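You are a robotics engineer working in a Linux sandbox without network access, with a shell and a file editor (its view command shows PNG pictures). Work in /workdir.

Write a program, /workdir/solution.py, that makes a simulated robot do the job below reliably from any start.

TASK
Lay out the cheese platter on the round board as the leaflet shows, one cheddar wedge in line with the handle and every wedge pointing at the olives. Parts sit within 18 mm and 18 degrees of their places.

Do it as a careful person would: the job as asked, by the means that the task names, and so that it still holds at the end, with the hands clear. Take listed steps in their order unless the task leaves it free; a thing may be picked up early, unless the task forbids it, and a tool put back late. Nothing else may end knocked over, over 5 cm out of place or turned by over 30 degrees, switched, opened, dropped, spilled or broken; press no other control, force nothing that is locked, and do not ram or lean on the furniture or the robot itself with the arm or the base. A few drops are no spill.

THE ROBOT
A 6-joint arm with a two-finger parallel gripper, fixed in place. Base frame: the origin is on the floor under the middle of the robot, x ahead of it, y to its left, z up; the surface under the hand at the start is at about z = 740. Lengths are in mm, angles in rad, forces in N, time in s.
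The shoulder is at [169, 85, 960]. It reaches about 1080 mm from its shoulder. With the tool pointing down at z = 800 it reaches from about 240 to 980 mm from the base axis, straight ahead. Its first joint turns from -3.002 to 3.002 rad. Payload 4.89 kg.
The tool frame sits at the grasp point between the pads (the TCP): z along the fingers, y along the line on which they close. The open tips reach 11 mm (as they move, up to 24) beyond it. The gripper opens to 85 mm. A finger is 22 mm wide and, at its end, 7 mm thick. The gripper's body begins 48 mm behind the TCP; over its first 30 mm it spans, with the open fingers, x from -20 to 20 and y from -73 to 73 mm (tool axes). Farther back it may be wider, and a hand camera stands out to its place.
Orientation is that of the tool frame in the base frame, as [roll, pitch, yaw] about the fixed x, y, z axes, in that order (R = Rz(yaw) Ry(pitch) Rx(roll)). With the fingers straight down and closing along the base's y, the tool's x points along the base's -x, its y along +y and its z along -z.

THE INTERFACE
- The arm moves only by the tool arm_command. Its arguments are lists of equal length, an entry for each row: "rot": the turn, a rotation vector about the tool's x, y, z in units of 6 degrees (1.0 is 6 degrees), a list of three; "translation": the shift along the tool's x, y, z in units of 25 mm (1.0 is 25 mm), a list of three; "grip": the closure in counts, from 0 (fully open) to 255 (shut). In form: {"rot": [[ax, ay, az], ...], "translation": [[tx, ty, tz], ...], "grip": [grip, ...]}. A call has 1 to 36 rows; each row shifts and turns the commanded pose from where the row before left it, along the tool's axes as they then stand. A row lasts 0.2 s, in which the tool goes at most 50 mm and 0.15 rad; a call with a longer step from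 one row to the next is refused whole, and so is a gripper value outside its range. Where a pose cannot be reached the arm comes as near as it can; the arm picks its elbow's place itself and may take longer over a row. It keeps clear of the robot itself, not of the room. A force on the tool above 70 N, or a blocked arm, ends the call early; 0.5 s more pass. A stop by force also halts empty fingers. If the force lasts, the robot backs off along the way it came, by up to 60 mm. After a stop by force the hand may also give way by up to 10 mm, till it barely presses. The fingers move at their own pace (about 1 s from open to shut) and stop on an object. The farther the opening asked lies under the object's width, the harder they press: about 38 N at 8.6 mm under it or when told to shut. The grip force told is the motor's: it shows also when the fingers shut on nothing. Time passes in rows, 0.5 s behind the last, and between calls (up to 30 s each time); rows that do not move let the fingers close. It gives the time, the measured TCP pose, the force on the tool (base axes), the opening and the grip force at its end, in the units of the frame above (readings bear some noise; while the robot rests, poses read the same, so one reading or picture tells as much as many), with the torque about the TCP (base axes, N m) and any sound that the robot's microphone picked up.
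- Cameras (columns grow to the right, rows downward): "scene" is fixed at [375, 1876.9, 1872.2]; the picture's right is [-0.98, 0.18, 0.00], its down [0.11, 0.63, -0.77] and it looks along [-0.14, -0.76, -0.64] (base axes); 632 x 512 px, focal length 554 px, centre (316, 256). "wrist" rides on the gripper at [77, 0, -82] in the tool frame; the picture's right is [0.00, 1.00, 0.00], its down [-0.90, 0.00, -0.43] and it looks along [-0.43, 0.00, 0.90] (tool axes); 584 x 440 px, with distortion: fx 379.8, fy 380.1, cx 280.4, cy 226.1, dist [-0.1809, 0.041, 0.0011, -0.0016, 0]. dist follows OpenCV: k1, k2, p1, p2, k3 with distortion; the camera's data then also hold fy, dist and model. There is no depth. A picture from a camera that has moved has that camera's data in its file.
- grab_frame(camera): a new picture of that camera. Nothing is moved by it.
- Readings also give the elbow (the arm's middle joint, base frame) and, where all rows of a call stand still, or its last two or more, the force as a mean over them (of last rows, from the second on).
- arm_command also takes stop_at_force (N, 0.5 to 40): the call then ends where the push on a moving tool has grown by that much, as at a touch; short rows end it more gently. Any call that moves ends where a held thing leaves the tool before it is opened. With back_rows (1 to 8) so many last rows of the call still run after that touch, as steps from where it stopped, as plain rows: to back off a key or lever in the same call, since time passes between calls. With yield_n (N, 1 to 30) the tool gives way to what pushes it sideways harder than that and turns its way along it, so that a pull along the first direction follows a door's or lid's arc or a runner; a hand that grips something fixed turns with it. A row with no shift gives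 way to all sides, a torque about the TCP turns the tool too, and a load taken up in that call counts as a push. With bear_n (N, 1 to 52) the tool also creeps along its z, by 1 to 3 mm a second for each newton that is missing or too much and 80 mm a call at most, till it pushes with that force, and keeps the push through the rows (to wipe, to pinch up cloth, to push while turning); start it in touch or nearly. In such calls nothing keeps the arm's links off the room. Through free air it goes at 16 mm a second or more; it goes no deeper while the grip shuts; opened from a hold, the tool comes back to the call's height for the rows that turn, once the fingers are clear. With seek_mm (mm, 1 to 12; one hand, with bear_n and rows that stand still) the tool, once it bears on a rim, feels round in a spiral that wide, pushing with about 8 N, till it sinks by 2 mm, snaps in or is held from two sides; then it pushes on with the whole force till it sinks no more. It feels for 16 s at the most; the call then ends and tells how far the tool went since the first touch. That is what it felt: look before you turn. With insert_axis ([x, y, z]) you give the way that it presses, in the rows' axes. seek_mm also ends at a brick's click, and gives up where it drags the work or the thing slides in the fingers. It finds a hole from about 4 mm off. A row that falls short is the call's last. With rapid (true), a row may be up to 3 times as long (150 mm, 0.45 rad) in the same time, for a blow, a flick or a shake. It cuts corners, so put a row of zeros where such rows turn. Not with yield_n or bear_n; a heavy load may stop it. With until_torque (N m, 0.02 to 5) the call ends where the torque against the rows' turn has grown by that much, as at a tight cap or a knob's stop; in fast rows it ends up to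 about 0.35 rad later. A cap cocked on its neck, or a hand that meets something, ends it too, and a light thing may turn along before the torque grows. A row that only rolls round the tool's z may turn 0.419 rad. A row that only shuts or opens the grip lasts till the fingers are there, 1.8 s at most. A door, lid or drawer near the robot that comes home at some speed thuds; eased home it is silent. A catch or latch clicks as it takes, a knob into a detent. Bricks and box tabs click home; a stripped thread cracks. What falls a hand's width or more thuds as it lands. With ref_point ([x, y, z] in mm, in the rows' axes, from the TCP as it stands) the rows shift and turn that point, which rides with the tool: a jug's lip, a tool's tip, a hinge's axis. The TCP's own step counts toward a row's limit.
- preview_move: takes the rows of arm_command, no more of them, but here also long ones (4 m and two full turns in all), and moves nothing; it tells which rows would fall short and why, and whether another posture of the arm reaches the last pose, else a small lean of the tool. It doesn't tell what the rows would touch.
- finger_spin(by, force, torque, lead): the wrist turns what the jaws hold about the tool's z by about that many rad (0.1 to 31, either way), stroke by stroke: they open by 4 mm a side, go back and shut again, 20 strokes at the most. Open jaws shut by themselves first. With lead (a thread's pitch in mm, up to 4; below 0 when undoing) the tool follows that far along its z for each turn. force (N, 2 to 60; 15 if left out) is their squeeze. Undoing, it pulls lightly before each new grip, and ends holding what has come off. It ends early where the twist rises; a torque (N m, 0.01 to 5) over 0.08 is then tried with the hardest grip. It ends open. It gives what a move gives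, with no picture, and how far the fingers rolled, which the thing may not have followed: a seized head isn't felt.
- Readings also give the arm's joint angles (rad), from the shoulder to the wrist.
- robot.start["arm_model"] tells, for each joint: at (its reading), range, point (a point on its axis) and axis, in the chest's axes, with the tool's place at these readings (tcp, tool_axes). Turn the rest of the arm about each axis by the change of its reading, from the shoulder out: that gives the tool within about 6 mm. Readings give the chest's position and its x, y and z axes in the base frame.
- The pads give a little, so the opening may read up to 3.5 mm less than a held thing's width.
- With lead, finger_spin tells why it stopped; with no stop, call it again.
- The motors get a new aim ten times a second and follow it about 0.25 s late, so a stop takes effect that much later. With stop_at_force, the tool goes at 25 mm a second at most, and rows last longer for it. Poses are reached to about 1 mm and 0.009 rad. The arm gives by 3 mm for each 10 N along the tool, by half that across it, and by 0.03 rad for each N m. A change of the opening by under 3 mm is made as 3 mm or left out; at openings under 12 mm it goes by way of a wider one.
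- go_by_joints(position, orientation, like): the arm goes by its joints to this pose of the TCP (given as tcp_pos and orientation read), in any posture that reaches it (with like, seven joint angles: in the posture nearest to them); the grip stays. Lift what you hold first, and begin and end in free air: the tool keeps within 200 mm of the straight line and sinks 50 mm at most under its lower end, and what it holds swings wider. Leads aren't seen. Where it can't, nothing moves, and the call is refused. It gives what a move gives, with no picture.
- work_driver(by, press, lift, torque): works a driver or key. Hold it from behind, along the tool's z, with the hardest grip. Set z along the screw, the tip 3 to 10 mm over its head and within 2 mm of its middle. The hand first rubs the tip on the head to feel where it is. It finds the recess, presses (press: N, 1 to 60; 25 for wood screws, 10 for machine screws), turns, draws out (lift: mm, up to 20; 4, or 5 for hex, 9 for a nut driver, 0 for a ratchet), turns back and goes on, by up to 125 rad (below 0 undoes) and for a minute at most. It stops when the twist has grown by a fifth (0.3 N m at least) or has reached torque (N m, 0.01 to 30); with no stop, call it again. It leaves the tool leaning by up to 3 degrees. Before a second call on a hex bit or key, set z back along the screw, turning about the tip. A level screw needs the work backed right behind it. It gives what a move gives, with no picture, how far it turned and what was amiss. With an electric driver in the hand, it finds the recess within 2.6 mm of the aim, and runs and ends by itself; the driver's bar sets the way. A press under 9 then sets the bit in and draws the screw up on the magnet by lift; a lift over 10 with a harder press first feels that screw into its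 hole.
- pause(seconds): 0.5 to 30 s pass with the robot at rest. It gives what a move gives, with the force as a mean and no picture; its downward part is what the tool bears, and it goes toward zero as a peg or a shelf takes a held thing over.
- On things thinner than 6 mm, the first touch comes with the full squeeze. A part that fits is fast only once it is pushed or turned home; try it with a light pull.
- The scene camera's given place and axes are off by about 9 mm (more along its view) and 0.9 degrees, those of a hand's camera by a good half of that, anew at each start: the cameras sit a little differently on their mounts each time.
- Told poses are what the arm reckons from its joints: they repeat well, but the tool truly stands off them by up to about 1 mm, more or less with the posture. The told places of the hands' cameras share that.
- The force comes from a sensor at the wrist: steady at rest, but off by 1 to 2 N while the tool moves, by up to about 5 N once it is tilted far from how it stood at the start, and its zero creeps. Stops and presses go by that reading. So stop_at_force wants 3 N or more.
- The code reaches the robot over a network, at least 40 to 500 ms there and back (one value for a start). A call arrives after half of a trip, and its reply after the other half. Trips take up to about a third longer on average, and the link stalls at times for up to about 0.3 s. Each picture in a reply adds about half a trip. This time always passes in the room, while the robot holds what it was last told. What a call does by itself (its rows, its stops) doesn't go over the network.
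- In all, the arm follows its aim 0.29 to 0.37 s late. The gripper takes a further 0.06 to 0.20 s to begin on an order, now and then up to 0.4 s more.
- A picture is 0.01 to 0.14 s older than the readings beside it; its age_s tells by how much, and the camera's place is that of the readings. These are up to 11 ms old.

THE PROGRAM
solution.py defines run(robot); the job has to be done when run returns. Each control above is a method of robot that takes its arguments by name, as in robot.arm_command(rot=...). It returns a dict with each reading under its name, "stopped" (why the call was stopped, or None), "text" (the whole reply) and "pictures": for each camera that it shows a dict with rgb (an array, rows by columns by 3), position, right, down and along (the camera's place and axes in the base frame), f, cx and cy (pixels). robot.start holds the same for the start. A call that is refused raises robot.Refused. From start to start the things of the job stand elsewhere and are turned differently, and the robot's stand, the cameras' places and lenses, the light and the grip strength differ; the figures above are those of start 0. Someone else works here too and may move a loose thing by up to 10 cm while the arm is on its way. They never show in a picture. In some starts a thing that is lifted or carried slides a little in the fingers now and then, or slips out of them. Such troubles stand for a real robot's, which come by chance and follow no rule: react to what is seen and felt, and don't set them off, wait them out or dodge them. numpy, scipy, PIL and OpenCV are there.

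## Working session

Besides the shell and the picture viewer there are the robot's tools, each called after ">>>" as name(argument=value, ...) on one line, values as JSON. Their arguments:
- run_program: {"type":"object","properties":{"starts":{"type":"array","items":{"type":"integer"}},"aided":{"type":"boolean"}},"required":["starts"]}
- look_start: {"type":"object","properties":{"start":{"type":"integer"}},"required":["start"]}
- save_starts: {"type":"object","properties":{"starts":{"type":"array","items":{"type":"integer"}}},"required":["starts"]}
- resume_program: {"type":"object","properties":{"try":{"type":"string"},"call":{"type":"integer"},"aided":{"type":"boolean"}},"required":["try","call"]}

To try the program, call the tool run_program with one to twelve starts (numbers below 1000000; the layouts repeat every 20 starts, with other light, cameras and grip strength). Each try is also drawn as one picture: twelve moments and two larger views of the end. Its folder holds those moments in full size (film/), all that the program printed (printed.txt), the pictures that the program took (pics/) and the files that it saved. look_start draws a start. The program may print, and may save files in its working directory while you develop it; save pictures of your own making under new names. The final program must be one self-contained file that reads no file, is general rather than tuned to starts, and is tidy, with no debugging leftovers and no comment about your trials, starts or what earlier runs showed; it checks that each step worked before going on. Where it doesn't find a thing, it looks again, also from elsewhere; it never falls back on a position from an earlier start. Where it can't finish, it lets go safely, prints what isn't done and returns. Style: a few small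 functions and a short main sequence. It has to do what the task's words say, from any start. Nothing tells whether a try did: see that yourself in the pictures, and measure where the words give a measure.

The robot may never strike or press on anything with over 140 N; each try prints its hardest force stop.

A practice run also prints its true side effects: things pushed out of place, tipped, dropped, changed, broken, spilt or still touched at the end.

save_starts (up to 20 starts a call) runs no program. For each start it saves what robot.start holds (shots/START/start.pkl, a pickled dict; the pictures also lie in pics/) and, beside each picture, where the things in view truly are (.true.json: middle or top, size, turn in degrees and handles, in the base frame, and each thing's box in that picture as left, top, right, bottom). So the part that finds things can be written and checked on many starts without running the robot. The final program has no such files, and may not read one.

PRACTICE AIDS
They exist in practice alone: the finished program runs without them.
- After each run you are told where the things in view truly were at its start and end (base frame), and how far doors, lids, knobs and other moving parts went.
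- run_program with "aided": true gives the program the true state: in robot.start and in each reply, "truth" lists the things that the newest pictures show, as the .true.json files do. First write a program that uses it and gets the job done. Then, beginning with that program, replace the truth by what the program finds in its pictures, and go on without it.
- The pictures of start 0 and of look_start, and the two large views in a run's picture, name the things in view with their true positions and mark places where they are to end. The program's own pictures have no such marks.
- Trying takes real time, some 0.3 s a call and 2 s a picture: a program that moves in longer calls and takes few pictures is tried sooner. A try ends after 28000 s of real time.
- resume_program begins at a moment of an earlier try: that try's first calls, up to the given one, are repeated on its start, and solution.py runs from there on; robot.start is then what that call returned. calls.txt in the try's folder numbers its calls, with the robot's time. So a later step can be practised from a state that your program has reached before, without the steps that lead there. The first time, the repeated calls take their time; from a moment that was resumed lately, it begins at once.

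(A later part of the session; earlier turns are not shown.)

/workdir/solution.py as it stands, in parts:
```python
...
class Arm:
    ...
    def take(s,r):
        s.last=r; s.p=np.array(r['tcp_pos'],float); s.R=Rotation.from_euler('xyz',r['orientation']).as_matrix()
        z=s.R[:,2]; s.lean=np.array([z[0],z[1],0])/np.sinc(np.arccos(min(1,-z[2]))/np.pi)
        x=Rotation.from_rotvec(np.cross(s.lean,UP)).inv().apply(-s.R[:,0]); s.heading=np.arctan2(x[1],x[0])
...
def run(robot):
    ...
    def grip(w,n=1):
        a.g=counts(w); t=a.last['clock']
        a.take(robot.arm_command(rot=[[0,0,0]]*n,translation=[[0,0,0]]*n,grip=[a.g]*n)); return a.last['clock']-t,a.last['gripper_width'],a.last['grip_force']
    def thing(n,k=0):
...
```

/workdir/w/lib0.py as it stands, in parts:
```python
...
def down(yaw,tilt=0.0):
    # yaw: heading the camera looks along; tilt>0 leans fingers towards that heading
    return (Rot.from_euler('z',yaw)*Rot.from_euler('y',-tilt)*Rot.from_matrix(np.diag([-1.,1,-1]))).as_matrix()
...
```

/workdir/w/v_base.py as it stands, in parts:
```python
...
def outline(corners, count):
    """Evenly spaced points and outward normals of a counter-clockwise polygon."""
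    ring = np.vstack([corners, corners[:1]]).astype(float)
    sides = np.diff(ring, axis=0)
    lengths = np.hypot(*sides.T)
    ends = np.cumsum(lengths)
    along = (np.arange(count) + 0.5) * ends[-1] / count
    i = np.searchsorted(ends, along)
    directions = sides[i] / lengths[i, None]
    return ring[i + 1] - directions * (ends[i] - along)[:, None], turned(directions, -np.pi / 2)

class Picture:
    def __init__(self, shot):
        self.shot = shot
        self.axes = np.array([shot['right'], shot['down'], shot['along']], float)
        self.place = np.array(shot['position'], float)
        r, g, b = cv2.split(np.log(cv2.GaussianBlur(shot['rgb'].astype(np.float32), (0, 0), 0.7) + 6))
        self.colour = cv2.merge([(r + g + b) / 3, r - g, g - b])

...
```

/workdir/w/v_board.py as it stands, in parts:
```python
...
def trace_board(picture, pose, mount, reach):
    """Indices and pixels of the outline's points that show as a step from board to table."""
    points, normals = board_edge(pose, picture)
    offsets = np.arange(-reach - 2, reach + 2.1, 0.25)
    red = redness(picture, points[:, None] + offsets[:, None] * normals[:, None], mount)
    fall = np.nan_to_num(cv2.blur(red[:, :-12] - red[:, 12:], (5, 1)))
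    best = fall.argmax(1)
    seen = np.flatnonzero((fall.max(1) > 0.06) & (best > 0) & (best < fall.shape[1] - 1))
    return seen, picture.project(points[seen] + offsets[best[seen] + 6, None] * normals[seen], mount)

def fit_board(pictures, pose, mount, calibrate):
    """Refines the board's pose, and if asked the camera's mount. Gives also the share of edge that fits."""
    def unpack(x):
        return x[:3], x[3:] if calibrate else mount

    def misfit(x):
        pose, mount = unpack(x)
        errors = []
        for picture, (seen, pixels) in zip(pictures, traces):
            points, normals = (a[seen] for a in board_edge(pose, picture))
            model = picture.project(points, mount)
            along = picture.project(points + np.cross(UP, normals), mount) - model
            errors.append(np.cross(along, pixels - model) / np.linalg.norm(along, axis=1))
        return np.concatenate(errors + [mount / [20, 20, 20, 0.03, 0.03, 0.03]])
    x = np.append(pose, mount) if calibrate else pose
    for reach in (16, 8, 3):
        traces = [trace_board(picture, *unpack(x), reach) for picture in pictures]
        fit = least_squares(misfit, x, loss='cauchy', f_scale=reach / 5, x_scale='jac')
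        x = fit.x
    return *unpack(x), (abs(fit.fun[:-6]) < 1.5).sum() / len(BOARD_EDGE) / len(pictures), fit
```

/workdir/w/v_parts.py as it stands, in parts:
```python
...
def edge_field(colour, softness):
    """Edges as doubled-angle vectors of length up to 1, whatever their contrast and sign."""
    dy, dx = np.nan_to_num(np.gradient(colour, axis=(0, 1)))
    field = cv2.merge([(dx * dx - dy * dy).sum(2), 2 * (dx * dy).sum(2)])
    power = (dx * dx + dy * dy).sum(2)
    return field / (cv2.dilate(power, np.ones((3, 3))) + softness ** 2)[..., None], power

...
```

View /workdir/w/a.png

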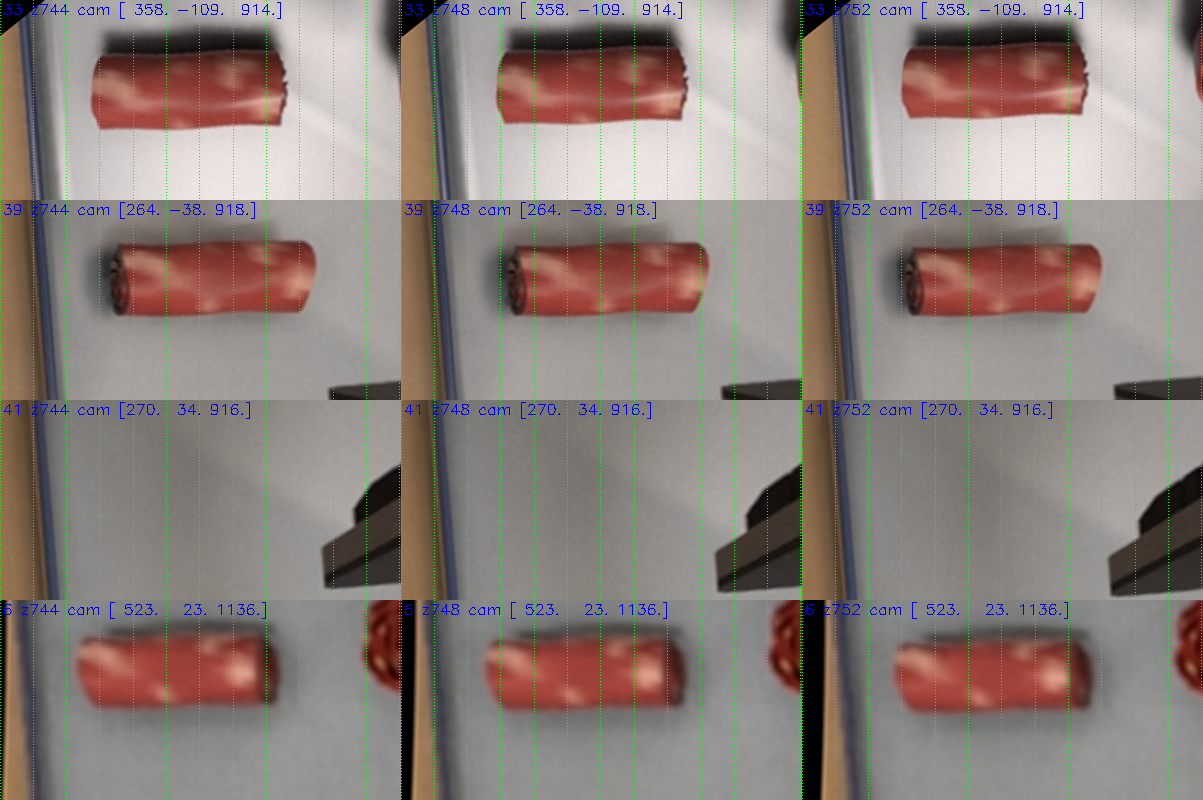

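```bash
cd /workdir; cat > w/main.py <<'E'
"""Lays out the cheese platter on the round board as its leaflet shows.

Lengths are in mm and angles in rad. A pose on the table is (x, y, angle).
"""
from collections import namedtuple
from dataclasses import dataclass

import cv2
import numpy as np
from scipy.optimize import least_squares
from scipy.spatial.transform import Rotation

TABLE_Z, TRAY_Z, BOARD_Z = 740.0, 744.0, 756.0
BOARD_RADIUS = 165.0
CARRY_Z = 797.0                     # a carried part's foot passes over the olive bowl
FIRST_JOINT = np.array([60.0, 0.0])
UP = np.array([0.0, 0.0, 1.0])
QUARTER = np.pi / 2

# The leaflet's steps: kind, distance from the board's middle, degrees counter-clockwise from the handle.
LEAFLET = {'olives': (0, [0]), 'cheddar': (77, [0, 120, 240]), 'brie': (77, [60, 180, 300]),
           'honey': (124, [30]), 'almonds': (124, [150]), 'cranberries': (124, [270]),
           'rose': (124, [90, 210, 330]), 'bar': (140, [0, 120, 240]), 'ham': (140, [60, 180, 300])}
NEAR_ENOUGH = 8.0                   # mm and degrees; a part farther off is laid again
TOLERANCE = 18.0                    # mm and degrees


class Stuck(Exception):
    """The job cannot go on."""


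# ---------------------------------------------------------------- geometry

def wrap(angle, period=2 * np.pi):
    return (angle + period / 2) % period - period / 2


def unit(angle):
    return np.stack([np.cos(angle), np.sin(angle)], -1)


def turned(points, angle):
    return points @ np.array([unit(angle), unit(angle + QUARTER)])


def placed(points, pose):
    return turned(points, pose[2]) + pose[:2]


def at_height(points, z):
    return np.concatenate([points, np.broadcast_to(z, np.shape(points)[:-1])[..., None]], -1)


def apart(a, b):
    return np.linalg.norm(a[..., :2] - b[..., :2], axis=-1)


def bearing(point):
    return np.arctan2(*(point[:2] - FIRST_JOINT)[::-1])


def grid(centre, radius, step):
    ticks = step * np.arange(-(radius // step), radius // step + 1)
    return np.dstack(np.meshgrid(ticks, ticks)) + centre


def outline(corners, count=60):
    """Evenly spaced points and outward normals of a counter-clockwise polygon."""
    ring = np.vstack([corners, corners[:1]])
    sides = np.diff(ring, axis=0)
    lengths = np.hypot(*sides.T)
    ends = np.cumsum(lengths)
    along = (np.arange(count) + 0.5) * ends[-1] / count
    i = np.searchsorted(ends, along)
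    directions = sides[i] / lengths[i, None]
    return ring[i + 1] - directions * (ends[i] - along)[:, None], turned(directions, -QUARTER)


def wedge(length, width):
    half = np.array([(length / 2 - 0.5, width / 4), (length / 2 - 2.2, width / 2), (-length / 2, 1.7)])
    return outline(np.vstack([half, half[::-1] * [1, -1]]))


def block(length, width):
    return outline(np.array([(-1, -1), (1, -1), (1, 1), (-1, 1)]) * [length / 2, width / 2])


def disc(diameter):
    normals = unit(np.radians(np.arange(0, 360, 6)))
    return diameter / 2 * normals, normals


# ---------------------------------------------------------------- the parts

# period: the turn after which a part looks the same (0 if round); seen_at: the height of its visible outline;
# grips: (hand's heading to the part's axis, width there, cost), the soft ham only end to end.
Kind = namedtuple('Kind', 'outline period height seen_at grips')
KINDS = {
    'olives': Kind(disc(54.6), 0, 34, 34, [(0, 54.4, 0)]),
    'cheddar': Kind(wedge(62, 35.6), 2 * np.pi, 20, 20,
                    [(0, 26, 0), (np.pi, 26, 0), (QUARTER, 62, 0.4), (-QUARTER, 62, 0.4)]),
    'brie': Kind(wedge(60, 38), 2 * np.pi, 22, 22, [(0, 27.3, 0), (np.pi, 27.3, 0)]),
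    'honey': Kind(disc(46), 0, 28, 28, [(0, 45.6, 0)]),
    'almonds': Kind(disc(46), 0, 28, 28, [(0, 45.6, 0)]),
    'cranberries': Kind(disc(46), 0, 28, 28, [(0, 45.6, 0)]),
    'rose': Kind(disc(34), 0, 24, 15, [(0, 34, 0)]),
    'bar': Kind(block(42, 22), np.pi, 19, 19, [(0, 21.8, 0), (QUARTER, 42, 0.3)]),
    'ham': Kind(block(52, 21), np.pi, 17, 9, [(QUARTER, 52, 0)])}
POTS = ('olives', 'honey', 'almonds', 'cranberries')

# Bounds on the traits of each kind: redness and yellowness beside the board's wood, grain, mottle, contrast.
LOOKS = {
    'olives': [(-0.35, 0.1), (-0.1, 0.9), (0.06, 9), (0, 9), (0.4, 9)],
    'cheddar': [(-0.05, 0.4), (0.15, 1.3), (0, 0.06), (0, 0.15), (0.12, 9)],
    'brie': [(-0.42, -0.12), (-0.35, -0.08), (0, 0.04), (0, 0.035), (0.04, 9)],
    'honey': [(-0.3, 0.45), (-0.25, 1.7), (0, 0.07), (0, 9), (0.15, 9)],
    'almonds': [(0.03, 0.35), (0.08, 0.5), (0.07, 9), (0, 9), (0.4, 9)],
    'cranberries': [(-0.1, 0.55), (-0.45, -0.05), (0.07, 9), (0, 9), (0.4, 9)],
    'rose': [(0.22, 0.85), (-0.25, 0.15), (0.08, 9), (0, 9), (0.25, 9)],
    'bar': [(-0.35, -0.04), (-0.14, 0.17), (0, 0.05), (0, 0.12), (0.07, 9)],
    'ham': [(0.12, 0.6), (-0.28, 0.03), (0, 0.09), (0, 0.3), (0.15, 9)]}


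@dataclass(eq=False)
class Part:
    name: str
    pose: np.ndarray
    fit: float = 0.0

    @property
    def edge(self):
        return placed(KINDS[self.name].outline[0], self.pose)

    def error(self, pose):
        """The greater of the distance (mm) and the turn (degrees) to that pose."""
        period = KINDS[self.name].period
        return max(apart(self.pose, pose), np.degrees(abs(wrap(self.pose[2] - pose[2], period))) if period else 0)


# ---------------------------------------------------------------- seeing the board

class Picture:
    """A wrist picture as log lightness, redness and yellowness. mount corrects the camera's told place."""

    def __init__(self, shot, mount):
        self.shot, self.mount = shot, mount
        self.place = np.array(shot['position'], float)
        self.axes = np.array([shot['right'], shot['down'], shot['along']], float)
        self.centre = (self.place + self.axes[2] * (BOARD_Z - self.place[2]) / self.axes[2, 2])[:2]
        r, g, b = cv2.split(np.log(cv2.GaussianBlur(shot['rgb'].astype(np.float32), (0, 0), 0.7) + 6))
        self.colour = cv2.merge([(r + g + b) / 3, r - g, g - b])

    def project(self, points):
        local = (points - self.place) @ self.axes.T - self.mount[:3]
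        local = local @ Rotation.from_rotvec(self.mount[3:]).as_matrix()
        x, y = np.moveaxis(local[..., :2] / np.maximum(local[..., 2:], 1), -1, 0).clip(-1.3, 1.3)
        k1, k2, p1, p2, k3 = self.shot['dist']
        rr = x * x + y * y
        gain = 1 + rr * (k1 + rr * (k2 + rr * k3))
        u = self.shot['f'] * (x * gain + 2 * p1 * x * y + p2 * (rr + 2 * x * x)) + self.shot['cx']
        v = self.shot['fy'] * (y * gain + 2 * p2 * x * y + p1 * (rr + 2 * y * y)) + self.shot['cy']
        return np.stack([u, v], -1)

    def sample(self, points):
        """Colours at a table of points in space; NaN outside the picture."""
        pixels = self.project(points).astype(np.float32)
        return cv2.remap(self.colour, pixels, None, cv2.INTER_LINEAR, borderValue=(np.nan,) * 3)

    def board_tint(self, points):
        return self.sample(points) @ np.float32([0, 1, -0.3])

    def shows(self, point):
        """Whether a part there would be seen whole, clear of the borders and the open fingers."""
        u, v = self.project(at_height(point[:2] + disc(70)[0], BOARD_Z)).T
        return bool(np.all((u > 0) & (u < 583) & (v > 0) & (v < np.where(abs(u - 275) < 125, 420, 280))))


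# Points (x, y) and normals of the board's edge, with the handle along x.
RIM = np.hstack([BOARD_RADIUS * unit(np.radians(np.arange(15, 346, 3))), unit(np.radians(np.arange(15, 346, 3)))])
HANDLE = np.array([(x, 26.0 * side, 0, side) for x in range(174, 204, 3) for side in (-1, 1)]
                  + [(222, y, 1, 0) for y in range(-6, 7, 3)])


def spot_board(picture, step=3.0):
    """The board's rough pose, and how much of its rim and of its handle shows."""
    cells = grid(picture.centre, 600, step)
    tint = cv2.GaussianBlur(picture.board_tint(at_height(cells, BOARD_Z - 4)), (5, 5), 1.2)
    fall = -np.nan_to_num(np.dstack(np.gradient(tint)[::-1]))
    fall /= np.hypot(np.linalg.norm(fall, axis=2, keepdims=True), 0.01)
    ring = grid(0, BOARD_RADIUS + 2 * step, step)
    radius = np.maximum(np.linalg.norm(ring, axis=2, keepdims=True), 1)
    weight = np.maximum(1 - abs(radius - BOARD_RADIUS) / step, 0)
    rim = sum(cv2.filter2D(fall[..., i], -1, (ring / radius * weight / weight.sum())[..., i]) for i in (0, 1))
    centre = cells.reshape(-1, 2)[rim.argmax()]

    def handle(angle):
        spots = (turned(HANDLE[:, :2], angle) + centre - cells[0, 0]) / step
        column, row = np.rint(spots).astype(int).clip(0, len(cells) - 1).T
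        return (fall[row, column] * turned(HANDLE[:, 2:], angle)).sum(1).mean()

    angle = max(np.radians(np.arange(-180, 180)), key=handle)
    return np.append(centre, angle), rim.max(), handle(angle)


def board_edge(picture, pose):
    """Points and normals of the board's outline: its foot where the side faces the camera, else its top."""
    edge = np.vstack([RIM, HANDLE])
    points, normals = placed(edge[:, :2], pose), turned(edge[:, 2:], pose[2])
    facing = ((picture.place[:2] - points) * normals).sum(1) > 0
    return at_height(points, np.where(facing, TABLE_Z, BOARD_Z)), at_height(normals, 0.0)


def trace_board(picture, pose, reach):
    """Indices and pixels of the outline's points that show as a step from board to table."""
    points, normals = board_edge(picture, pose)
    offsets = np.arange(-reach - 2, reach + 2.1, 0.25)
    tint = picture.board_tint(points[:, None] + offsets[:, None] * normals[:, None])
    fall = np.nan_to_num(cv2.blur(tint[:, :-12] - tint[:, 12:], (5, 1)))
    best = fall.argmax(1)
    seen = np.flatnonzero((fall.max(1) > 0.06) & (best > 0) & (best < fall.shape[1] - 1))
    return seen, picture.project(points[seen] + offsets[best[seen] + 6, None] * normals[seen])


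def fit_board(pictures, guess, reaches):
    """Fits the board's pose, and the camera's mount if the guess has one appended. Also gives the share that fits."""
    def misfit(x):
        errors = []
        for picture, (seen, pixels) in zip(pictures, traces):
            picture.mount = x[3:] if len(x) > 3 else picture.mount
            points, normals = (a[seen] for a in board_edge(picture, x))
            model = picture.project(points)
            along = picture.project(points + np.cross(UP, normals)) - model
            errors.append(((pixels - model) * turned(along, QUARTER)).sum(1) / np.linalg.norm(along, axis=1))
        return np.concatenate(errors + [(x - guess) / np.array([50, 50, 0.2, 20, 20, 20, 0.03, 0.03, 0.03])[:len(x)]])

    x = guess
    for reach in reaches:
        traces = [trace_board(picture, x, reach) for picture in pictures]
        x = least_squares(misfit, x, loss='cauchy', f_scale=reach / 5, x_scale='jac').x
    return x, np.sum(abs(misfit(x)[:-len(x)]) < 1.5) / len(pictures) / (len(RIM) + len(HANDLE))


@dataclass
class Board:
    pose: np.ndarray
    wood: np.ndarray

    def floor(self, points):
        return np.where(apart(points, self.pose) < BOARD_RADIUS, BOARD_Z, TRAY_Z)

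    def places(self, name):
        """Poses for that kind: wedges point at the middle, bars and rolls lie along the rim."""
        radius, degrees = LEAFLET[name]
        across = QUARTER if KINDS[name].period == np.pi else 0
        return [np.append(self.pose[:2] + radius * unit(a), a + across) for a in self.pose[2] + np.radians(degrees)]


# ---------------------------------------------------------------- seeing the parts

def edge_field(colour, step):
    """Edges as doubled-angle vectors of length up to 1, whatever their contrast and sign."""
    dy, dx = np.nan_to_num(np.gradient(colour, step, axis=(0, 1)))
    field = cv2.merge([(dx * dx - dy * dy).sum(2), 2 * (dx * dy).sum(2)])
    power = cv2.dilate((dx * dx + dy * dy).sum(2), np.ones((3, 3))) + 0.008 ** 2
    return cv2.GaussianBlur(field / power[..., None], (0, 0), 0.6 / step)


def outline_fit(name, field, step, angle):
    """For each cell, how well the edges follow that kind's outline set there at that angle."""
    points, normals = KINDS[name].outline
    if name in POTS:
        points, normals = np.vstack([points, points - 3.2 * normals]), np.vstack([normals, normals])
    half = int(np.hypot(*points.T).max() / step) + 2
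    columns, rows = np.maximum(1 - abs(np.arange(-half, half + 1) - turned(points, angle).T[..., None] / step), 0)
    doubled = unit(2 * (np.arctan2(normals[:, 1], normals[:, 0]) + angle)) / len(points)
    return sum(cv2.filter2D(field[..., i], -1, rows.T * doubled[:, i] @ columns) for i in (0, 1))


def scan(picture, board, name, centre, radius, step, angles):
    """Parts whose outline fits the picture's edges within the radius, the best first."""
    cells = grid(centre[:2], radius + 36, step)
    field = edge_field(picture.sample(at_height(cells, board.floor(cells) + KINDS[name].seen_at)), step)
    fits = np.array([outline_fit(name, field, step, angle) for angle in angles])
    fit = fits.max(0) * (apart(cells, centre) <= radius)
    peaks = (fit == cv2.dilate(fit, np.ones((11, 11)))) & (fit > 0.28)
    poses = np.dstack([cells, angles[fits.argmax(0)]])[peaks]
    return sorted((Part(name, pose, f) for pose, f in zip(poses, fit[peaks])), key=lambda part: -part.fit)


def traits(picture, board, part):
    """Redness, yellowness, grain and mottle within the outline, and how well it stands out all round."""
    kind = KINDS[part.name]
    points, normals = kind.outline

    def colours(spots, height):
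        return picture.sample(at_height(placed(spots, part.pose), board.floor(part.pose) + height))

    inside = colours(np.linspace(0.1, 0.7, 7)[:, None, None] * points, kind.seen_at)
    tint = np.median(inside[..., 1:], (0, 1))
    grain = np.median(abs(np.diff(inside[..., 0], 2, axis=0)))
    mottle = np.percentile(np.linalg.norm(inside[..., 1:] - tint, axis=2), 80)
    if part.name in POTS:
        light = colours(points - np.array([0.5, 1.5, 2.5, 4, 5.5])[:, None, None] * normals, kind.seen_at)[..., 0]
        contrast = light[:3].max(0) - light[3:].min(0)
    else:
        facing = turned(normals, part.pose[2]) @ (picture.place[:2] - part.pose[:2]) > 0
        outside = colours((points + 3.5 * normals)[None], np.where(facing, 0, kind.height))[0]
        contrast = np.linalg.norm(outside[:, 1:] - tint, axis=1)
    return np.array([*(tint - board.wood), grain, mottle, np.percentile(contrast, 15)])


def looks_right(picture, board, part, count=5):
    """Whether the first so many traits lie within that kind's bounds."""
    low, high = np.transpose(LOOKS[part.name])
    found = traits(picture, board, part)
    return bool(np.all(((low <= found) & (found <= high))[:count]))


def measure(picture, board, part):
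    """The part measured finely close to where it is thought to be, or None if it isn't there."""
    turns = np.radians(np.arange(-9, 10, 1.5)) if KINDS[part.name].period else np.zeros(1)
    best = scan(picture, board, part.name, part.pose, 7, 0.75, part.pose[2] + turns)[:1]
    if best and best[0].fit > 0.36 and apart(best[0].pose, part.pose) < 6 and looks_right(picture, board, best[0], 4):
        return best[0]
    return None


def find_parts(picture, board, radius):
    """All parts that show within the radius of the picture's middle, the surest first."""
    found = []
    for name, kind in KINDS.items():
        rough = scan(picture, board, name, picture.centre, radius, 2.0, np.arange(0, kind.period + 0.01, 0.13))
        found += [measure(picture, board, part) for part in rough if looks_right(picture, board, part)]
    return sorted(filter(None, found), key=lambda part: -part.fit)


# ---------------------------------------------------------------- the arm

class Hand(namedtuple('Hand', 'point heading lean')):
    """A tool pose: the camera looks toward heading, and the fingers lean that way from straight down."""

    @property
    def axes(self):
        return Rotation.from_euler('ZY', [self.heading, -self.lean]).as_matrix() @ np.diag([-1.0, 1.0, -1.0])

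    def raised(self, by):
        return self._replace(point=self.point + by * UP)

    def posture(self):
        """The direction of the arm's plane, and the distance from the shoulder to the first wrist joint."""
        along = self.axes[:, 2]
        wrist = self.point - 242 * along - np.append(FIRST_JOINT, 960)
        plane = np.arctan2(wrist[1], wrist[0]) - np.arcsin(134 / max(np.hypot(*wrist[:2]), 135))
        link = np.cross(along, np.append(unit(plane + QUARTER), 0))
        joint = wrist - 100 * link / np.linalg.norm(link)
        return plane, np.hypot(joint[:2] @ unit(plane), joint[2])

    def reachable(self):
        plane, stretch = self.posture()
        return stretch < 806 and abs(wrap(self.heading - plane)) < 2.9 and apart(self.point, FIRST_JOINT) > 220


class Arm:
    def __init__(self, robot):
        self.robot, self.counts = robot, 0
        self.read(robot.start)

    def read(self, reply):
        self.width, self.squeeze = reply['gripper_width'], reply['grip_force']
        self.axes = Rotation.from_euler('xyz', reply['orientation']).as_matrix()
        heading = np.arctan2(self.axes[1, 1], self.axes[0, 1]) - QUARTER
        lean = np.arctan2(self.axes[:2, 2] @ unit(heading), -self.axes[2, 2])
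        self.hand = Hand(np.array(reply['tcp_pos'], float), heading, lean)

    def send(self, turns, shifts, **options):
        """Runs rows of turns (rad) and shifts (mm); False if they were stopped."""
        for i in range(0, len(turns), 36):
            rows = slice(i, i + 36)
            reply = self.robot.arm_command(rot=(np.degrees(turns[rows]) / 6).tolist(),
                                           translation=(shifts[rows] / 25).tolist(),
                                           grip=[self.counts] * len(turns[rows]), **options)
            self.read(reply)
            if reply['stopped']:
                return False
        return True

    def go(self, goal, step=40, **options):
        """Moves in a straight line, turning the way that keeps the last joint off its limit."""
        start = self.hand
        before, after = start.posture()[0], goal.posture()[0]
        turn = after + wrap(goal.heading - after) - before - wrap(start.heading - before)
        tilt, shift = goal.lean - start.lean, goal.point - start.point
        count = int(max(np.linalg.norm(shift) / step, (abs(turn) + abs(tilt)) / 0.12)) + 1
        frames = [self.axes] + [Hand(None, start.heading + turn * t, start.lean + tilt * t).axes
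                                for t in np.arange(1, count + 1) / count]
        turns = [Rotation.from_matrix(a.T @ b).as_rotvec() for a, b in zip(frames, frames[1:])]
        return self.send(np.array(turns), shift / count @ np.array(frames[:-1]), **options)

    def lower(self, goal):
        """Goes down gently till there or in touch; gives the height left."""
        self.go(goal, step=4, stop_at_force=4)
        return self.hand.point[2] - goal.point[2]

    def ask_opening(self, width):
        self.counts = int(np.clip(round((85 - width) * 3), 0, 255))

    def grip(self, width):
        self.ask_opening(width)
        self.send(np.zeros((4, 3)), np.zeros((4, 3)))

    def view(self, point, distance, heading):
        """Aims the camera at a point of the table, from as straight above as the arm reaches."""
        self.ask_opening(85)
        for tilt in np.radians(np.arange(0, 51, 10)):
            hand = Hand(None, heading, tilt - np.radians(25.5))
            camera = np.append(point[:2] - distance * np.sin(tilt) * unit(heading), BOARD_Z + distance * np.cos(tilt))
            hand = hand._replace(point=camera - hand.axes @ [77, 0, -82])
            if hand.reachable():
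                return self.go(hand)
        return False


# ---------------------------------------------------------------- planning a move

Move = namedtuple('Move', 'cost part goal width pick place')


def grasp(pose, floor, offset, width, lean):
    """The hand that holds a part at this pose, the finger tips just clear of the floor."""
    tip = 24 - 13.3 * ((width - 12) / 73) ** 2
    height = tip * np.cos(lean) + 11 * abs(np.sin(lean)) + 3.5
    heading = pose[2] + offset
    return Hand(np.append(pose[:2] - (height - 11) * np.tan(lean) * unit(heading), floor + height), heading, lean)


def effort(hand, width, obstacles):
    """The cost of a grasp: endless out of reach, and high where the open fingers come near other things."""
    if not (hand.reachable() and hand.raised(65).reachable()):
        return np.inf
    along, across = abs(turned(obstacles - hand.point[:2], -hand.heading)).T
    gaps = np.array([along - 11 - 15 * abs(hand.lean), abs(across - width / 2 - 9) - 9])
    clearance = (np.linalg.norm(gaps.clip(0), axis=0) + gaps.max(0).clip(max=0)).min(initial=15)
    twist = abs(wrap(hand.heading - hand.posture()[0]))
    return 0.3 * max(2 - clearance, 0) + 0.02 * (15 - clearance) + 0.08 * twist


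def plan(part, goal, others, board):
    """The cheapest way to take the part to the goal, or None."""
    kind, floor = KINDS[part.name], board.floor(part.pose)
    obstacles = np.vstack([np.empty((0, 2))] + [other.edge for other in others])
    if len(obstacles) and apart(obstacles[:, None], Part(part.name, goal).edge).min() < 3:
        return None
    around = obstacles if floor == BOARD_Z else np.vstack([obstacles, placed(RIM[:, :2], board.pose)])
    spins = np.arange(0, 6.28, kind.period or np.radians(15))

    def best(pose, z, things):
        hands = [grasp(pose, z, offset + spin, width, lean) for spin in spins]
        return min(((effort(hand, width, things), hand) for hand in hands), key=lambda option: option[0])

    moves = []
    for offset, width, cost in kind.grips:
        for lean in np.radians([0, 8, -8, -14, -20, -25, -30, -35]):
            (taking, pick), (laying, place) = best(part.pose, floor, around), best(goal, BOARD_Z, obstacles)
            if taking + laying < np.inf:
                moves.append(Move(cost + taking + laying + 2 * abs(lean), part, goal, width, pick, place))
                break
    return min(moves, key=lambda move: move.cost, default=None)


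# ---------------------------------------------------------------- the job

class Platter:
    """What is known of the board and the parts, and the steps that change it."""

    def __init__(self, robot):
        self.robot, self.arm = robot, Arm(robot)
        self.mount, self.board, self.leaflet, self.parts = np.zeros(6), None, None, []

    def snap(self):
        return Picture(self.robot.grab_frame(camera='wrist')['pictures']['wrist'], self.mount)

    def view_board(self, centre, turn=0.0):
        heading = bearing(centre) + turn
        self.arm.view(centre[:2] + 45 * unit(heading), 440, heading)
        return self.snap()

    def find_board(self):
        """Sweeps the table for the board; gives its rough pose and a picture of it from above."""
        for distance, direction in [(d, a) for d in (450, 330) for a in (-0.25, 0.45, -0.95, 1.15)]:
            self.arm.go(Hand(np.append(FIRST_JOINT + distance * unit(direction), 1200), direction, 0.0))
            pose, rim, _ = spot_board(self.snap())
            for turn in (0, -1.2, 1.2) if rim > 0.4 else ():
                picture = self.view_board(pose, turn)
                pose, rim, handle = spot_board(picture)
                if rim > 0.55 and handle > 0.65:
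                    return pose, picture
        raise Stuck('the board was not found')

    def calibrate(self):
        """Fits the board's pose and the camera's mount together, from views all round, high and low."""
        for _ in range(3):
            pose, picture = self.find_board()
            wood = np.nanmedian(picture.sample(at_height(grid(pose[:2], 110, 3), BOARD_Z)), (0, 1))[1:]
            pictures = [picture, self.view_board(pose, -1.6), self.view_board(pose, 1.6)]
            for heading in bearing(pose) + np.array([1.9, -0.2, -2.3]):
                self.arm.go(Hand(np.append(pose[:2] + 110 * unit(heading), BOARD_Z + 110), heading, 0.0))
                pictures.append(self.snap())
            x, share = fit_board(pictures, np.append(pose, self.mount), (16, 8, 3))
            if share > 0.5:
                self.mount, self.board, self.leaflet = x[3:], Board(x[:3], wood), x[:3]
                return
        raise Stuck('the board could not be measured')

    def under_leaflet(self, point):
        """Whether a point lies where the leaflet stands, beyond the handle; its drawings are no parts."""
        ahead, aside = turned(point[:2] - self.leaflet[:2], -self.leaflet[2])
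        return ahead > 215 and abs(aside) < 260

    def take_stock(self, picture, radius):
        """Brings the list of parts up to date with a picture; gives the parts that have gone."""
        fresh = [measure(picture, self.board, old) if picture.shows(old.pose) else old for old in self.parts]
        gone = [old for old, new in zip(self.parts, fresh) if new is None]
        self.parts = list(filter(None, fresh))
        for part in find_parts(picture, self.board, radius):
            if not self.under_leaflet(part.pose) and all(apart(part.pose, p.pose) > 18 for p in self.parts):
                self.parts.append(part)
        return gone

    def check_board(self):
        """Measures the board and all that lies on it anew, from a second side if something seems gone."""
        for turn in (0.0, -1.2):
            picture = self.view_board(self.board.pose, turn)
            pose, share = fit_board([picture], self.board.pose, (6, 3))
            if share < 0.6:
                pose, picture = self.find_board()
                pose, _ = fit_board([picture], pose, (6, 3))
            self.board.pose = pose
            if not self.take_stock(picture, 240):
                return

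    def survey(self, point, turn=0.0):
        heading = bearing(point) + turn
        if not self.under_leaflet(point) and self.arm.view(point[:2] + 35 * unit(heading), 380, heading):
            self.take_stock(self.snap(), 260)

    def lookouts(self):
        """Points to survey, with turns of the hand: the trays on both sides of the board first."""
        trays = [(0, 330), (0, -330)]
        spots = trays + [(0, 0), (120, 380), (120, -380), (-170, 330), (-170, -330), (-220, 0), (0, 480), (0, -480)]
        return [(placed(np.array(spot), self.leaflet), turn)
                for spot, turn in zip(trays + spots + trays, [0, 0] + [-1.3] * len(spots) + [1.3, 1.3])]

    def open_places(self, name, tolerance=NEAR_ENOUGH):
        return [goal for goal in self.board.places(name)
                if not any(p.name == name and p.error(goal) < tolerance for p in self.parts)]

    def loose(self, name):
        return [p for p in self.parts
                if p.name == name and all(p.error(goal) >= NEAR_ENOUGH for goal in self.board.places(name))]

    def plan(self, part, goal):
        return plan(part, goal, [other for other in self.parts if other is not part], self.board)

    def choose(self, name):
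        """The next move for that kind: a stray on the board first, else the part that is hardest to reach."""
        goals = self.open_places(name)
        for part in sorted(self.loose(name), key=lambda p: (-self.board.floor(p.pose), -apart(p.pose, FIRST_JOINT))):
            moves = list(filter(None, (self.plan(part, goal) for goal in goals)))
            if moves:
                return min(moves, key=lambda move: move.cost + apart(part.pose, move.goal) / 1000)
        return None

    def next_move(self, name):
        """Clears strays of other kinds that may be in the way, and searches till there is a part to move."""
        lookouts = iter(self.lookouts())
        while self.open_places(name):
            strays = [n for n in LEAFLET if any(self.board.floor(p.pose) == BOARD_Z for p in self.loose(n))]
            move = next(filter(None, map(self.choose, [name] + strays)), None)
            lookout = None if move else next(lookouts, None)
            if lookout is None:
                return move
            self.survey(*lookout)
        return None

    def approach(self, move):
        """Hovers over the part and measures it closely; gives the move made exact, or None if it has gone."""
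        self.arm.ask_opening(move.width + 12)
        for _ in range(3):
            self.arm.go(move.pick.raised(65))
            picture = self.snap()
            part = measure(picture, self.board, move.part)
            self.parts.remove(move.part)
            if part is None:
                return None
            self.parts.append(part)
            move = self.plan(part, move.goal)
            if move is None:
                return None
            if abs(wrap(move.pick.heading - self.arm.hand.heading)) < 0.3:
                return move
        return None

    def pick(self, move):
        """Lowers the open fingers round the part and closes them if it is still between them."""
        self.arm.grip(move.width + 12)
        self.arm.go(move.pick.raised(40))
        if self.arm.lower(move.pick) > 5 or not measure(self.snap(), self.board, move.part):
            return False
        self.arm.grip(move.width - 3.5)
        return self.arm.squeeze > 0.2 and self.arm.width < move.width + 3

    def carry(self, start, end):
        """Takes the held part over the others and down; False if it was lost or met something on the way down."""
        top = end.raised(CARRY_Z - BOARD_Z)
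        top = top._replace(point=np.append(top.point[:2], max(top.point[2], start.point[2])))
        return (self.arm.go(start._replace(point=np.append(start.point[:2], top.point[2])), step=12)
                and self.arm.go(top, step=25) and self.arm.lower(end) < 8)

    def let_go(self):
        self.arm.grip(self.arm.width + 13)
        self.arm.go(self.arm.hand.raised(max(BOARD_Z + 85 - self.arm.hand.point[2], 0)), step=20)

    def lay(self, move):
        move = self.approach(move)
        if move is None:
            return
        self.parts.remove(move.part)
        if self.pick(move):
            above = self.arm.hand.point[2] - move.pick.point[2]
            if self.carry(self.arm.hand, move.place.raised(above)):
                self.parts.append(Part(move.part.name, move.goal))
        self.let_go()

    def undone(self):
        return [name for name in LEAFLET for _ in self.open_places(name, TOLERANCE)]


def run(robot):
    platter = Platter(robot)
    arm = platter.arm
    try:
        arm.go(arm.hand.raised(max(1150 - arm.hand.point[2], 0)))
        platter.calibrate()
        for lookout in platter.lookouts()[:2]:
            platter.survey(*lookout)
        for name in list(LEAFLET) * 2:
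            for _ in range(len(LEAFLET[name][1]) + 4):
                move = platter.next_move(name)
                if move is None:
                    break
                platter.lay(move)
                platter.check_board()
        print('Not in place:', ', '.join(platter.undone())) if platter.undone() else print('The platter is laid out.')
    except (Stuck, robot.Refused) as trouble:
        print('The platter is not finished:', trouble)
E
cat > w/debug.py <<'E'


# ================= practice logging =================
import pickle, time
_run = run
def run(robot):
    log = []; state = {}
    def T(): return state.get('clock', 0)
    ac = robot.arm_command; gf = robot.grab_frame
    class R:
        Refused = robot.Refused; start = robot.start
        def arm_command(s, **k):
            r = ac(**k); state['clock'] = r['clock']
            if r['stopped']: note('STOP', r['stopped'], np.round(r['tcp_pos']), np.round(r['force'], 1), r['gripper_width'], r['grip_force'])
            return r
        def grab_frame(s, **k):
            r = gf(**k); p = state['p']
            log.append(dict(truth=r.get('truth'), mount=p.mount, board=p.board and (p.board.pose, p.board.wood), hand=tuple(p.arm.hand), width=p.arm.width,
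                            tag=state.get('tag'), parts=[(q.name, q.pose) for q in p.parts]))
            if r.get('truth'):
                old = state.get('truth'); state['truth'] = r['truth']
                if old and len(old) == len(r['truth']):
                    for a, b in zip(old, r['truth']):
                        d = np.linalg.norm(np.subtract(a['centre'], b['centre']))
                        if d > 4 and a['name'] == b['name'] and not (state.get('held') is not None and apart(np.array(a['centre']), state['held']) < 12): note('TRUTH moved', a['name'], a['centre'], b['centre'], b['yaw'], b['tilt'])
                state['held'] = None if state.get('tag') != 'pick' else state.get('held')
            return r
    lines = []
    def note(*a):
        lines.append(f'{T():6.1f} #{len(log)} ' + ' '.join(map(str, a)))
        if str(a[0]).split()[0].isupper(): print(lines[-1])
    def hook(cls, name, before=None, after=None):
        f = getattr(cls, name)
        def g(s, *a, **k):
            if cls is Platter: state['p'] = s; state['tag'] = name
            if before: before(s, *a)
            r = f(s, *a, **k)
            if after: after(s, r, *a)
            return r
        setattr(cls, name, g)
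    np.set_printoptions(precision=1, suppress=True, linewidth=200)
    def stock(s): return ' '.join(f'{n[:3]}{sum(p.name == n for p in s.parts)}' for n in LEAFLET)
    hook(Platter, 'calibrate', after=lambda s, r: note('calibrated', s.board.pose * [1, 1, 57.3], s.mount * [1, 1, 1, 57.3, 57.3, 57.3], s.board.wood * 100))
    hook(Platter, 'survey', after=lambda s, r, *a: note('survey' if len(log) < 12 else 'SURVEY', a[0], stock(s)))
    hook(Platter, 'find_board', after=lambda s, r: note('found' if s.board is None else 'REFOUND', r[0]))
    def checked(s, r):
        err = [(p.name, round(float(min(p.error(g) for g in s.board.places(p.name))), 1)) for p in s.parts if s.board.floor(p.pose) == BOARD_Z]
        ok = all(sum(p.name == n for p in s.parts) == len(LEAFLET[n][1]) for n in LEAFLET) and all(e[1] < 8 for e in err)
        note('check' if ok else 'CHECK', stock(s), 'worst', max(err, key=lambda e: e[1], default=None)); state['err'] = err
    hook(Platter, 'check_board', after=checked)
    hook(Platter, 'approach', after=lambda s, r, m: note('approach', m.part.name, m.part.pose * [1, 1, 57.3], 'd', (r.part.pose - m.part.pose) * [1, 1, 57.3], 'fit', round(r.part.fit, 2), 'cost', round(r.cost, 2), 'w', r.width, 'lean', round(np.degrees(r.pick.lean)), round(r.pick.posture()[1])) if r else note('LOST at hover', m.part.name, m.part.pose))
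    def picking(s, m): state['held'] = m.part.pose
    hook(Platter, 'pick', before=picking, after=lambda s, r, m: note('pick' if r else 'PICK failed', m.part.name, s.arm.hand.point - m.pick.point, s.arm.width, s.arm.squeeze))
    hook(Platter, 'carry', after=lambda s, r, *a: note('carry' if r is True or r is np.True_ else f'CARRY {r}', s.arm.hand.point - a[1].point, s.arm.width, s.arm.squeeze))
    t0 = time.process_time()
    try:
        _run(R())
    finally:
        print('time', T(), 'cpu', round(time.process_time() - t0), 'pics', len(log), 'worst', sorted(state.get('err', []), key=lambda e: -e[1])[:3])
        open('log.txt', 'w').write('\n'.join(lines) + '\n'); pickle.dump(log, open('log.pkl', 'wb'))
E
cat w/main.py w/debug.py > solution.py; python3 -c "import solution"; wc -l w/main.py
```

```text
655 w/main.py
```

>>> run_program(starts=[23], aided=true)

```text
start 23: the program ran to its end; ended at 1798 s after 777 calls; force stops 0; side effects: none; picture: runs/014_start23/film.png
truly, at the start (base frame, mm): round board middle [770.0, -205.0, 748.0], turned -135.0 degrees; small olive bowl middle [585.0, -491.0, 761.0], turned -133.0 degrees; thick cheddar wedge middle [1085.0, 58.0, 754.0], turned -43.0 degrees; thick brie wedge middle [1013.0, 124.0, 755.0], turned -40.0 degrees; cranberry cheese bar middle [943.0, 189.0, 753.0], turned -128.0 degrees; ham roll middle [475.0, -289.0, 753.0], turned -136.0 degrees; honey pot middle [590.0, -395.0, 758.0], turned -133.0 degrees; salami rose middle [529.0, -339.0, 756.0], turned -133.0 degrees; thick cheddar wedge middle [1035.0, 3.0, 754.0], turned -39.0 degrees; thick brie wedge middle [963.0, 70.0, 755.0], turned -43.0 degrees; cranberry cheese bar middle [893.0, 134.0, 753.0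], turned -132.0 degrees; ham roll middle [425.0, -343.0, 753.0], turned -133.0 degrees; almond pot middle [531.0, -441.0, 758.0], turned -133.0 degrees; salami rose middle [479.0, -393.0, 756.0], turned -83.0 degrees; thick cheddar wedge middle [985.0, -51.0, 754.0], turned -35.0 degrees; thick brie wedge middle [913.0, 15.0, 755.0], turned -46.0 degrees
truly, at the end (base frame, mm): round board middle [770.0, -205.0, 748.0], turned -135.0 degrees; small olive bowl middle [585.0, -491.0, 761.0], turned -133.0 degrees; thick cheddar wedge middle [1085.0, 58.0, 754.0], turned -43.0 degrees; thick brie wedge middle [1013.0, 124.0, 755.0], turned -40.0 degrees; cranberry cheese bar middle [789.0, -48.0, 765.0], turned -105.0 degrees; ham roll middle [475.0, -289.0, 753.0], turned -136.0 degrees; honey pot middle [870.0, -215.0, 770.0], turned -119.0 degrees; salami rose middle [629.0, -148.0, 768.0], turned -118.0 degrees; thick cheddar wedge middle [932.0, -42.0, 759.0], turned -123.0 degrees; thick brie wedge middle [963.0, 70.0, 755.0], turned -43.0 degrees; cranberry cheese bar middle [616.0, -218.0, 765.0], turned -166.0 degrees; ham roll middle [425.0, -343.0, 753.0], turned -133.0 degrees; almond pot middle [720.0, -64.0, 770.0], turned -72.0 degrees; salami rose middle [782.0, -304.0, 768.0], turned -23.0 degrees; thick cheddar wedge middle [806.0, -238.0, 766.0], turned -46.0 degrees; thick brie wedge middle [913.0, 16.0, 755.0], turned -46.0 degrees
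1 che3 bri0 hon1 alm1 cra1 ros3 bar3 ham3
1494.1 #204 PICK failed rose [ 0.6 -0.3 -0.1] 46.0 0.1
1502.1 #205 CHECK oli1 che3 bri1 hon1 alm1 cra1 ros2 bar3 ham3 worst ('rose', 4.3)
1508.6 #206 SURVEY [985.5  48.8] oli1 che3 bri0 hon1 alm1 cra1 ros2 bar3 ham3
1516.9 #207 SURVEY [ 517.  -416.1] oli1 che3 bri0 hon1 alm1 cra1 ros3 bar3 ham3
1529.7 #209 PICK failed rose [-0.1 -0.4  0.2] 46.0 0.0
1537.2 #210 CHECK oli1 che3 bri1 hon1 alm1 cra1 ros2 bar3 ham3 worst ('rose', 4.3)
1543.7 #211 SURVEY [985.5  48.8] oli1 che3 bri0 hon1 alm1 cra1 ros2 bar3 ham3
1551.5 #212 SURVEY [ 517.  -416.1] oli1 che3 bri0 hon1 alm1 cra1 ros3 bar3 ham3
1564.0 #214 PICK failed rose [-0.2  0.8 -0.2] 46.0 0.0
1571.4 #215 CHECK oli1 che3 bri1 hon1 alm1 cra1 ros2 bar3 ham3 worst ('rose', 4.5)
1578.0 #216 SURVEY [985.5  48.8] oli1 che3 bri0 hon1 alm1 cra1 ros2 bar3 ham3
1585.5 #217 SURVEY [ 517.  -416.1] oli1 che3 bri0 hon1 alm1 cra1 ros3 bar3 ham3
1597.3 #219 PICK failed rose [ 0.3 -0.4 -0.6] 46.0 0.1
1604.8 #220 CHECK oli1 che3 bri1 hon1 alm1 cra1 ros2 bar3 ham3 worst ('rose', 4.0)
1619.5 #222 PICK failed ham [-0.4 -1.5  0.2] 64.0 0.2
1628.3 #223 CHECK oli1 che3 bri1 hon1 alm1 cra1 ros2 bar3 ham2 worst ('rose', 4.4)
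1642.9 #225 PICK failed ham [ 0.4 -0.2 -0.6] 64.0 0.1
1651.8 #226 CHECK oli1 che3 bri1 hon1 alm1 cra1 ros2 bar3 ham1 worst ('rose', 4.2)
1666.3 #228 PICK failed ham [-0.7 -0.2 -0.2] 64.3 0.0
1675.2 #229 CHECK oli1 che3 bri1 hon1 alm1 cra1 ros2 bar3 ham0 worst ('rose', 4.3)
1681.2 #230 SURVEY [985.5  48.8] oli1 che3 bri0 hon1 alm1 cra1 ros2 bar3 ham0
1689.5 #231 SURVEY [ 517.  -416.1] oli1 che3 bri0 hon1 alm1 cra1 ros3 bar3 ham3
1704.0 #233 PICK failed ham [-0.9  0.2 -0.4] 64.3 0.0
1712.6 #234 CHECK oli1 che3 bri1 hon1 alm1 cra1 ros3 bar3 ham2 worst ('rose', 4.2)
1727.3 #236 PICK failed ham [ 0.3 -0.5  0.1] 64.3 0.1
1736.2 #237 CHECK oli1 che3 bri1 hon1 alm1 cra1 ros3 bar3 ham1 worst ('rose', 4.1)
1750.9 #239 PICK failed ham [ 0.4 -0.1  0.7] 64.3 0.0
1759.8 #240 CHECK oli1 che3 bri1 hon1 alm1 cra1 ros3 bar3 ham0 worst ('rose', 4.3)
1766.9 #241 SURVEY [985.5  48.8] oli1 che3 bri0 hon1 alm1 cra1 ros3 bar3 ham0
1775.1 #242 SURVEY [ 517.  -416.1] oli1 che3 bri0 hon1 alm1 cra1 ros3 bar3 ham3
1788.8 #244 PICK failed ham [-0.2 -0.8  0.1] 64.3 0.0
1797.4 #245 CHECK oli1 che3 bri1 hon1 alm1 cra1 ros3 bar3 ham2 worst ('rose', 4.2)
Not in place: olives, cheddar, cheddar, brie, brie, brie, rose, ham, ham, ham
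time 1797.4 cpu 400 pics 245 worst [('rose', 4.2), ('bar', 3.1), ('bar', 2.8)]
```

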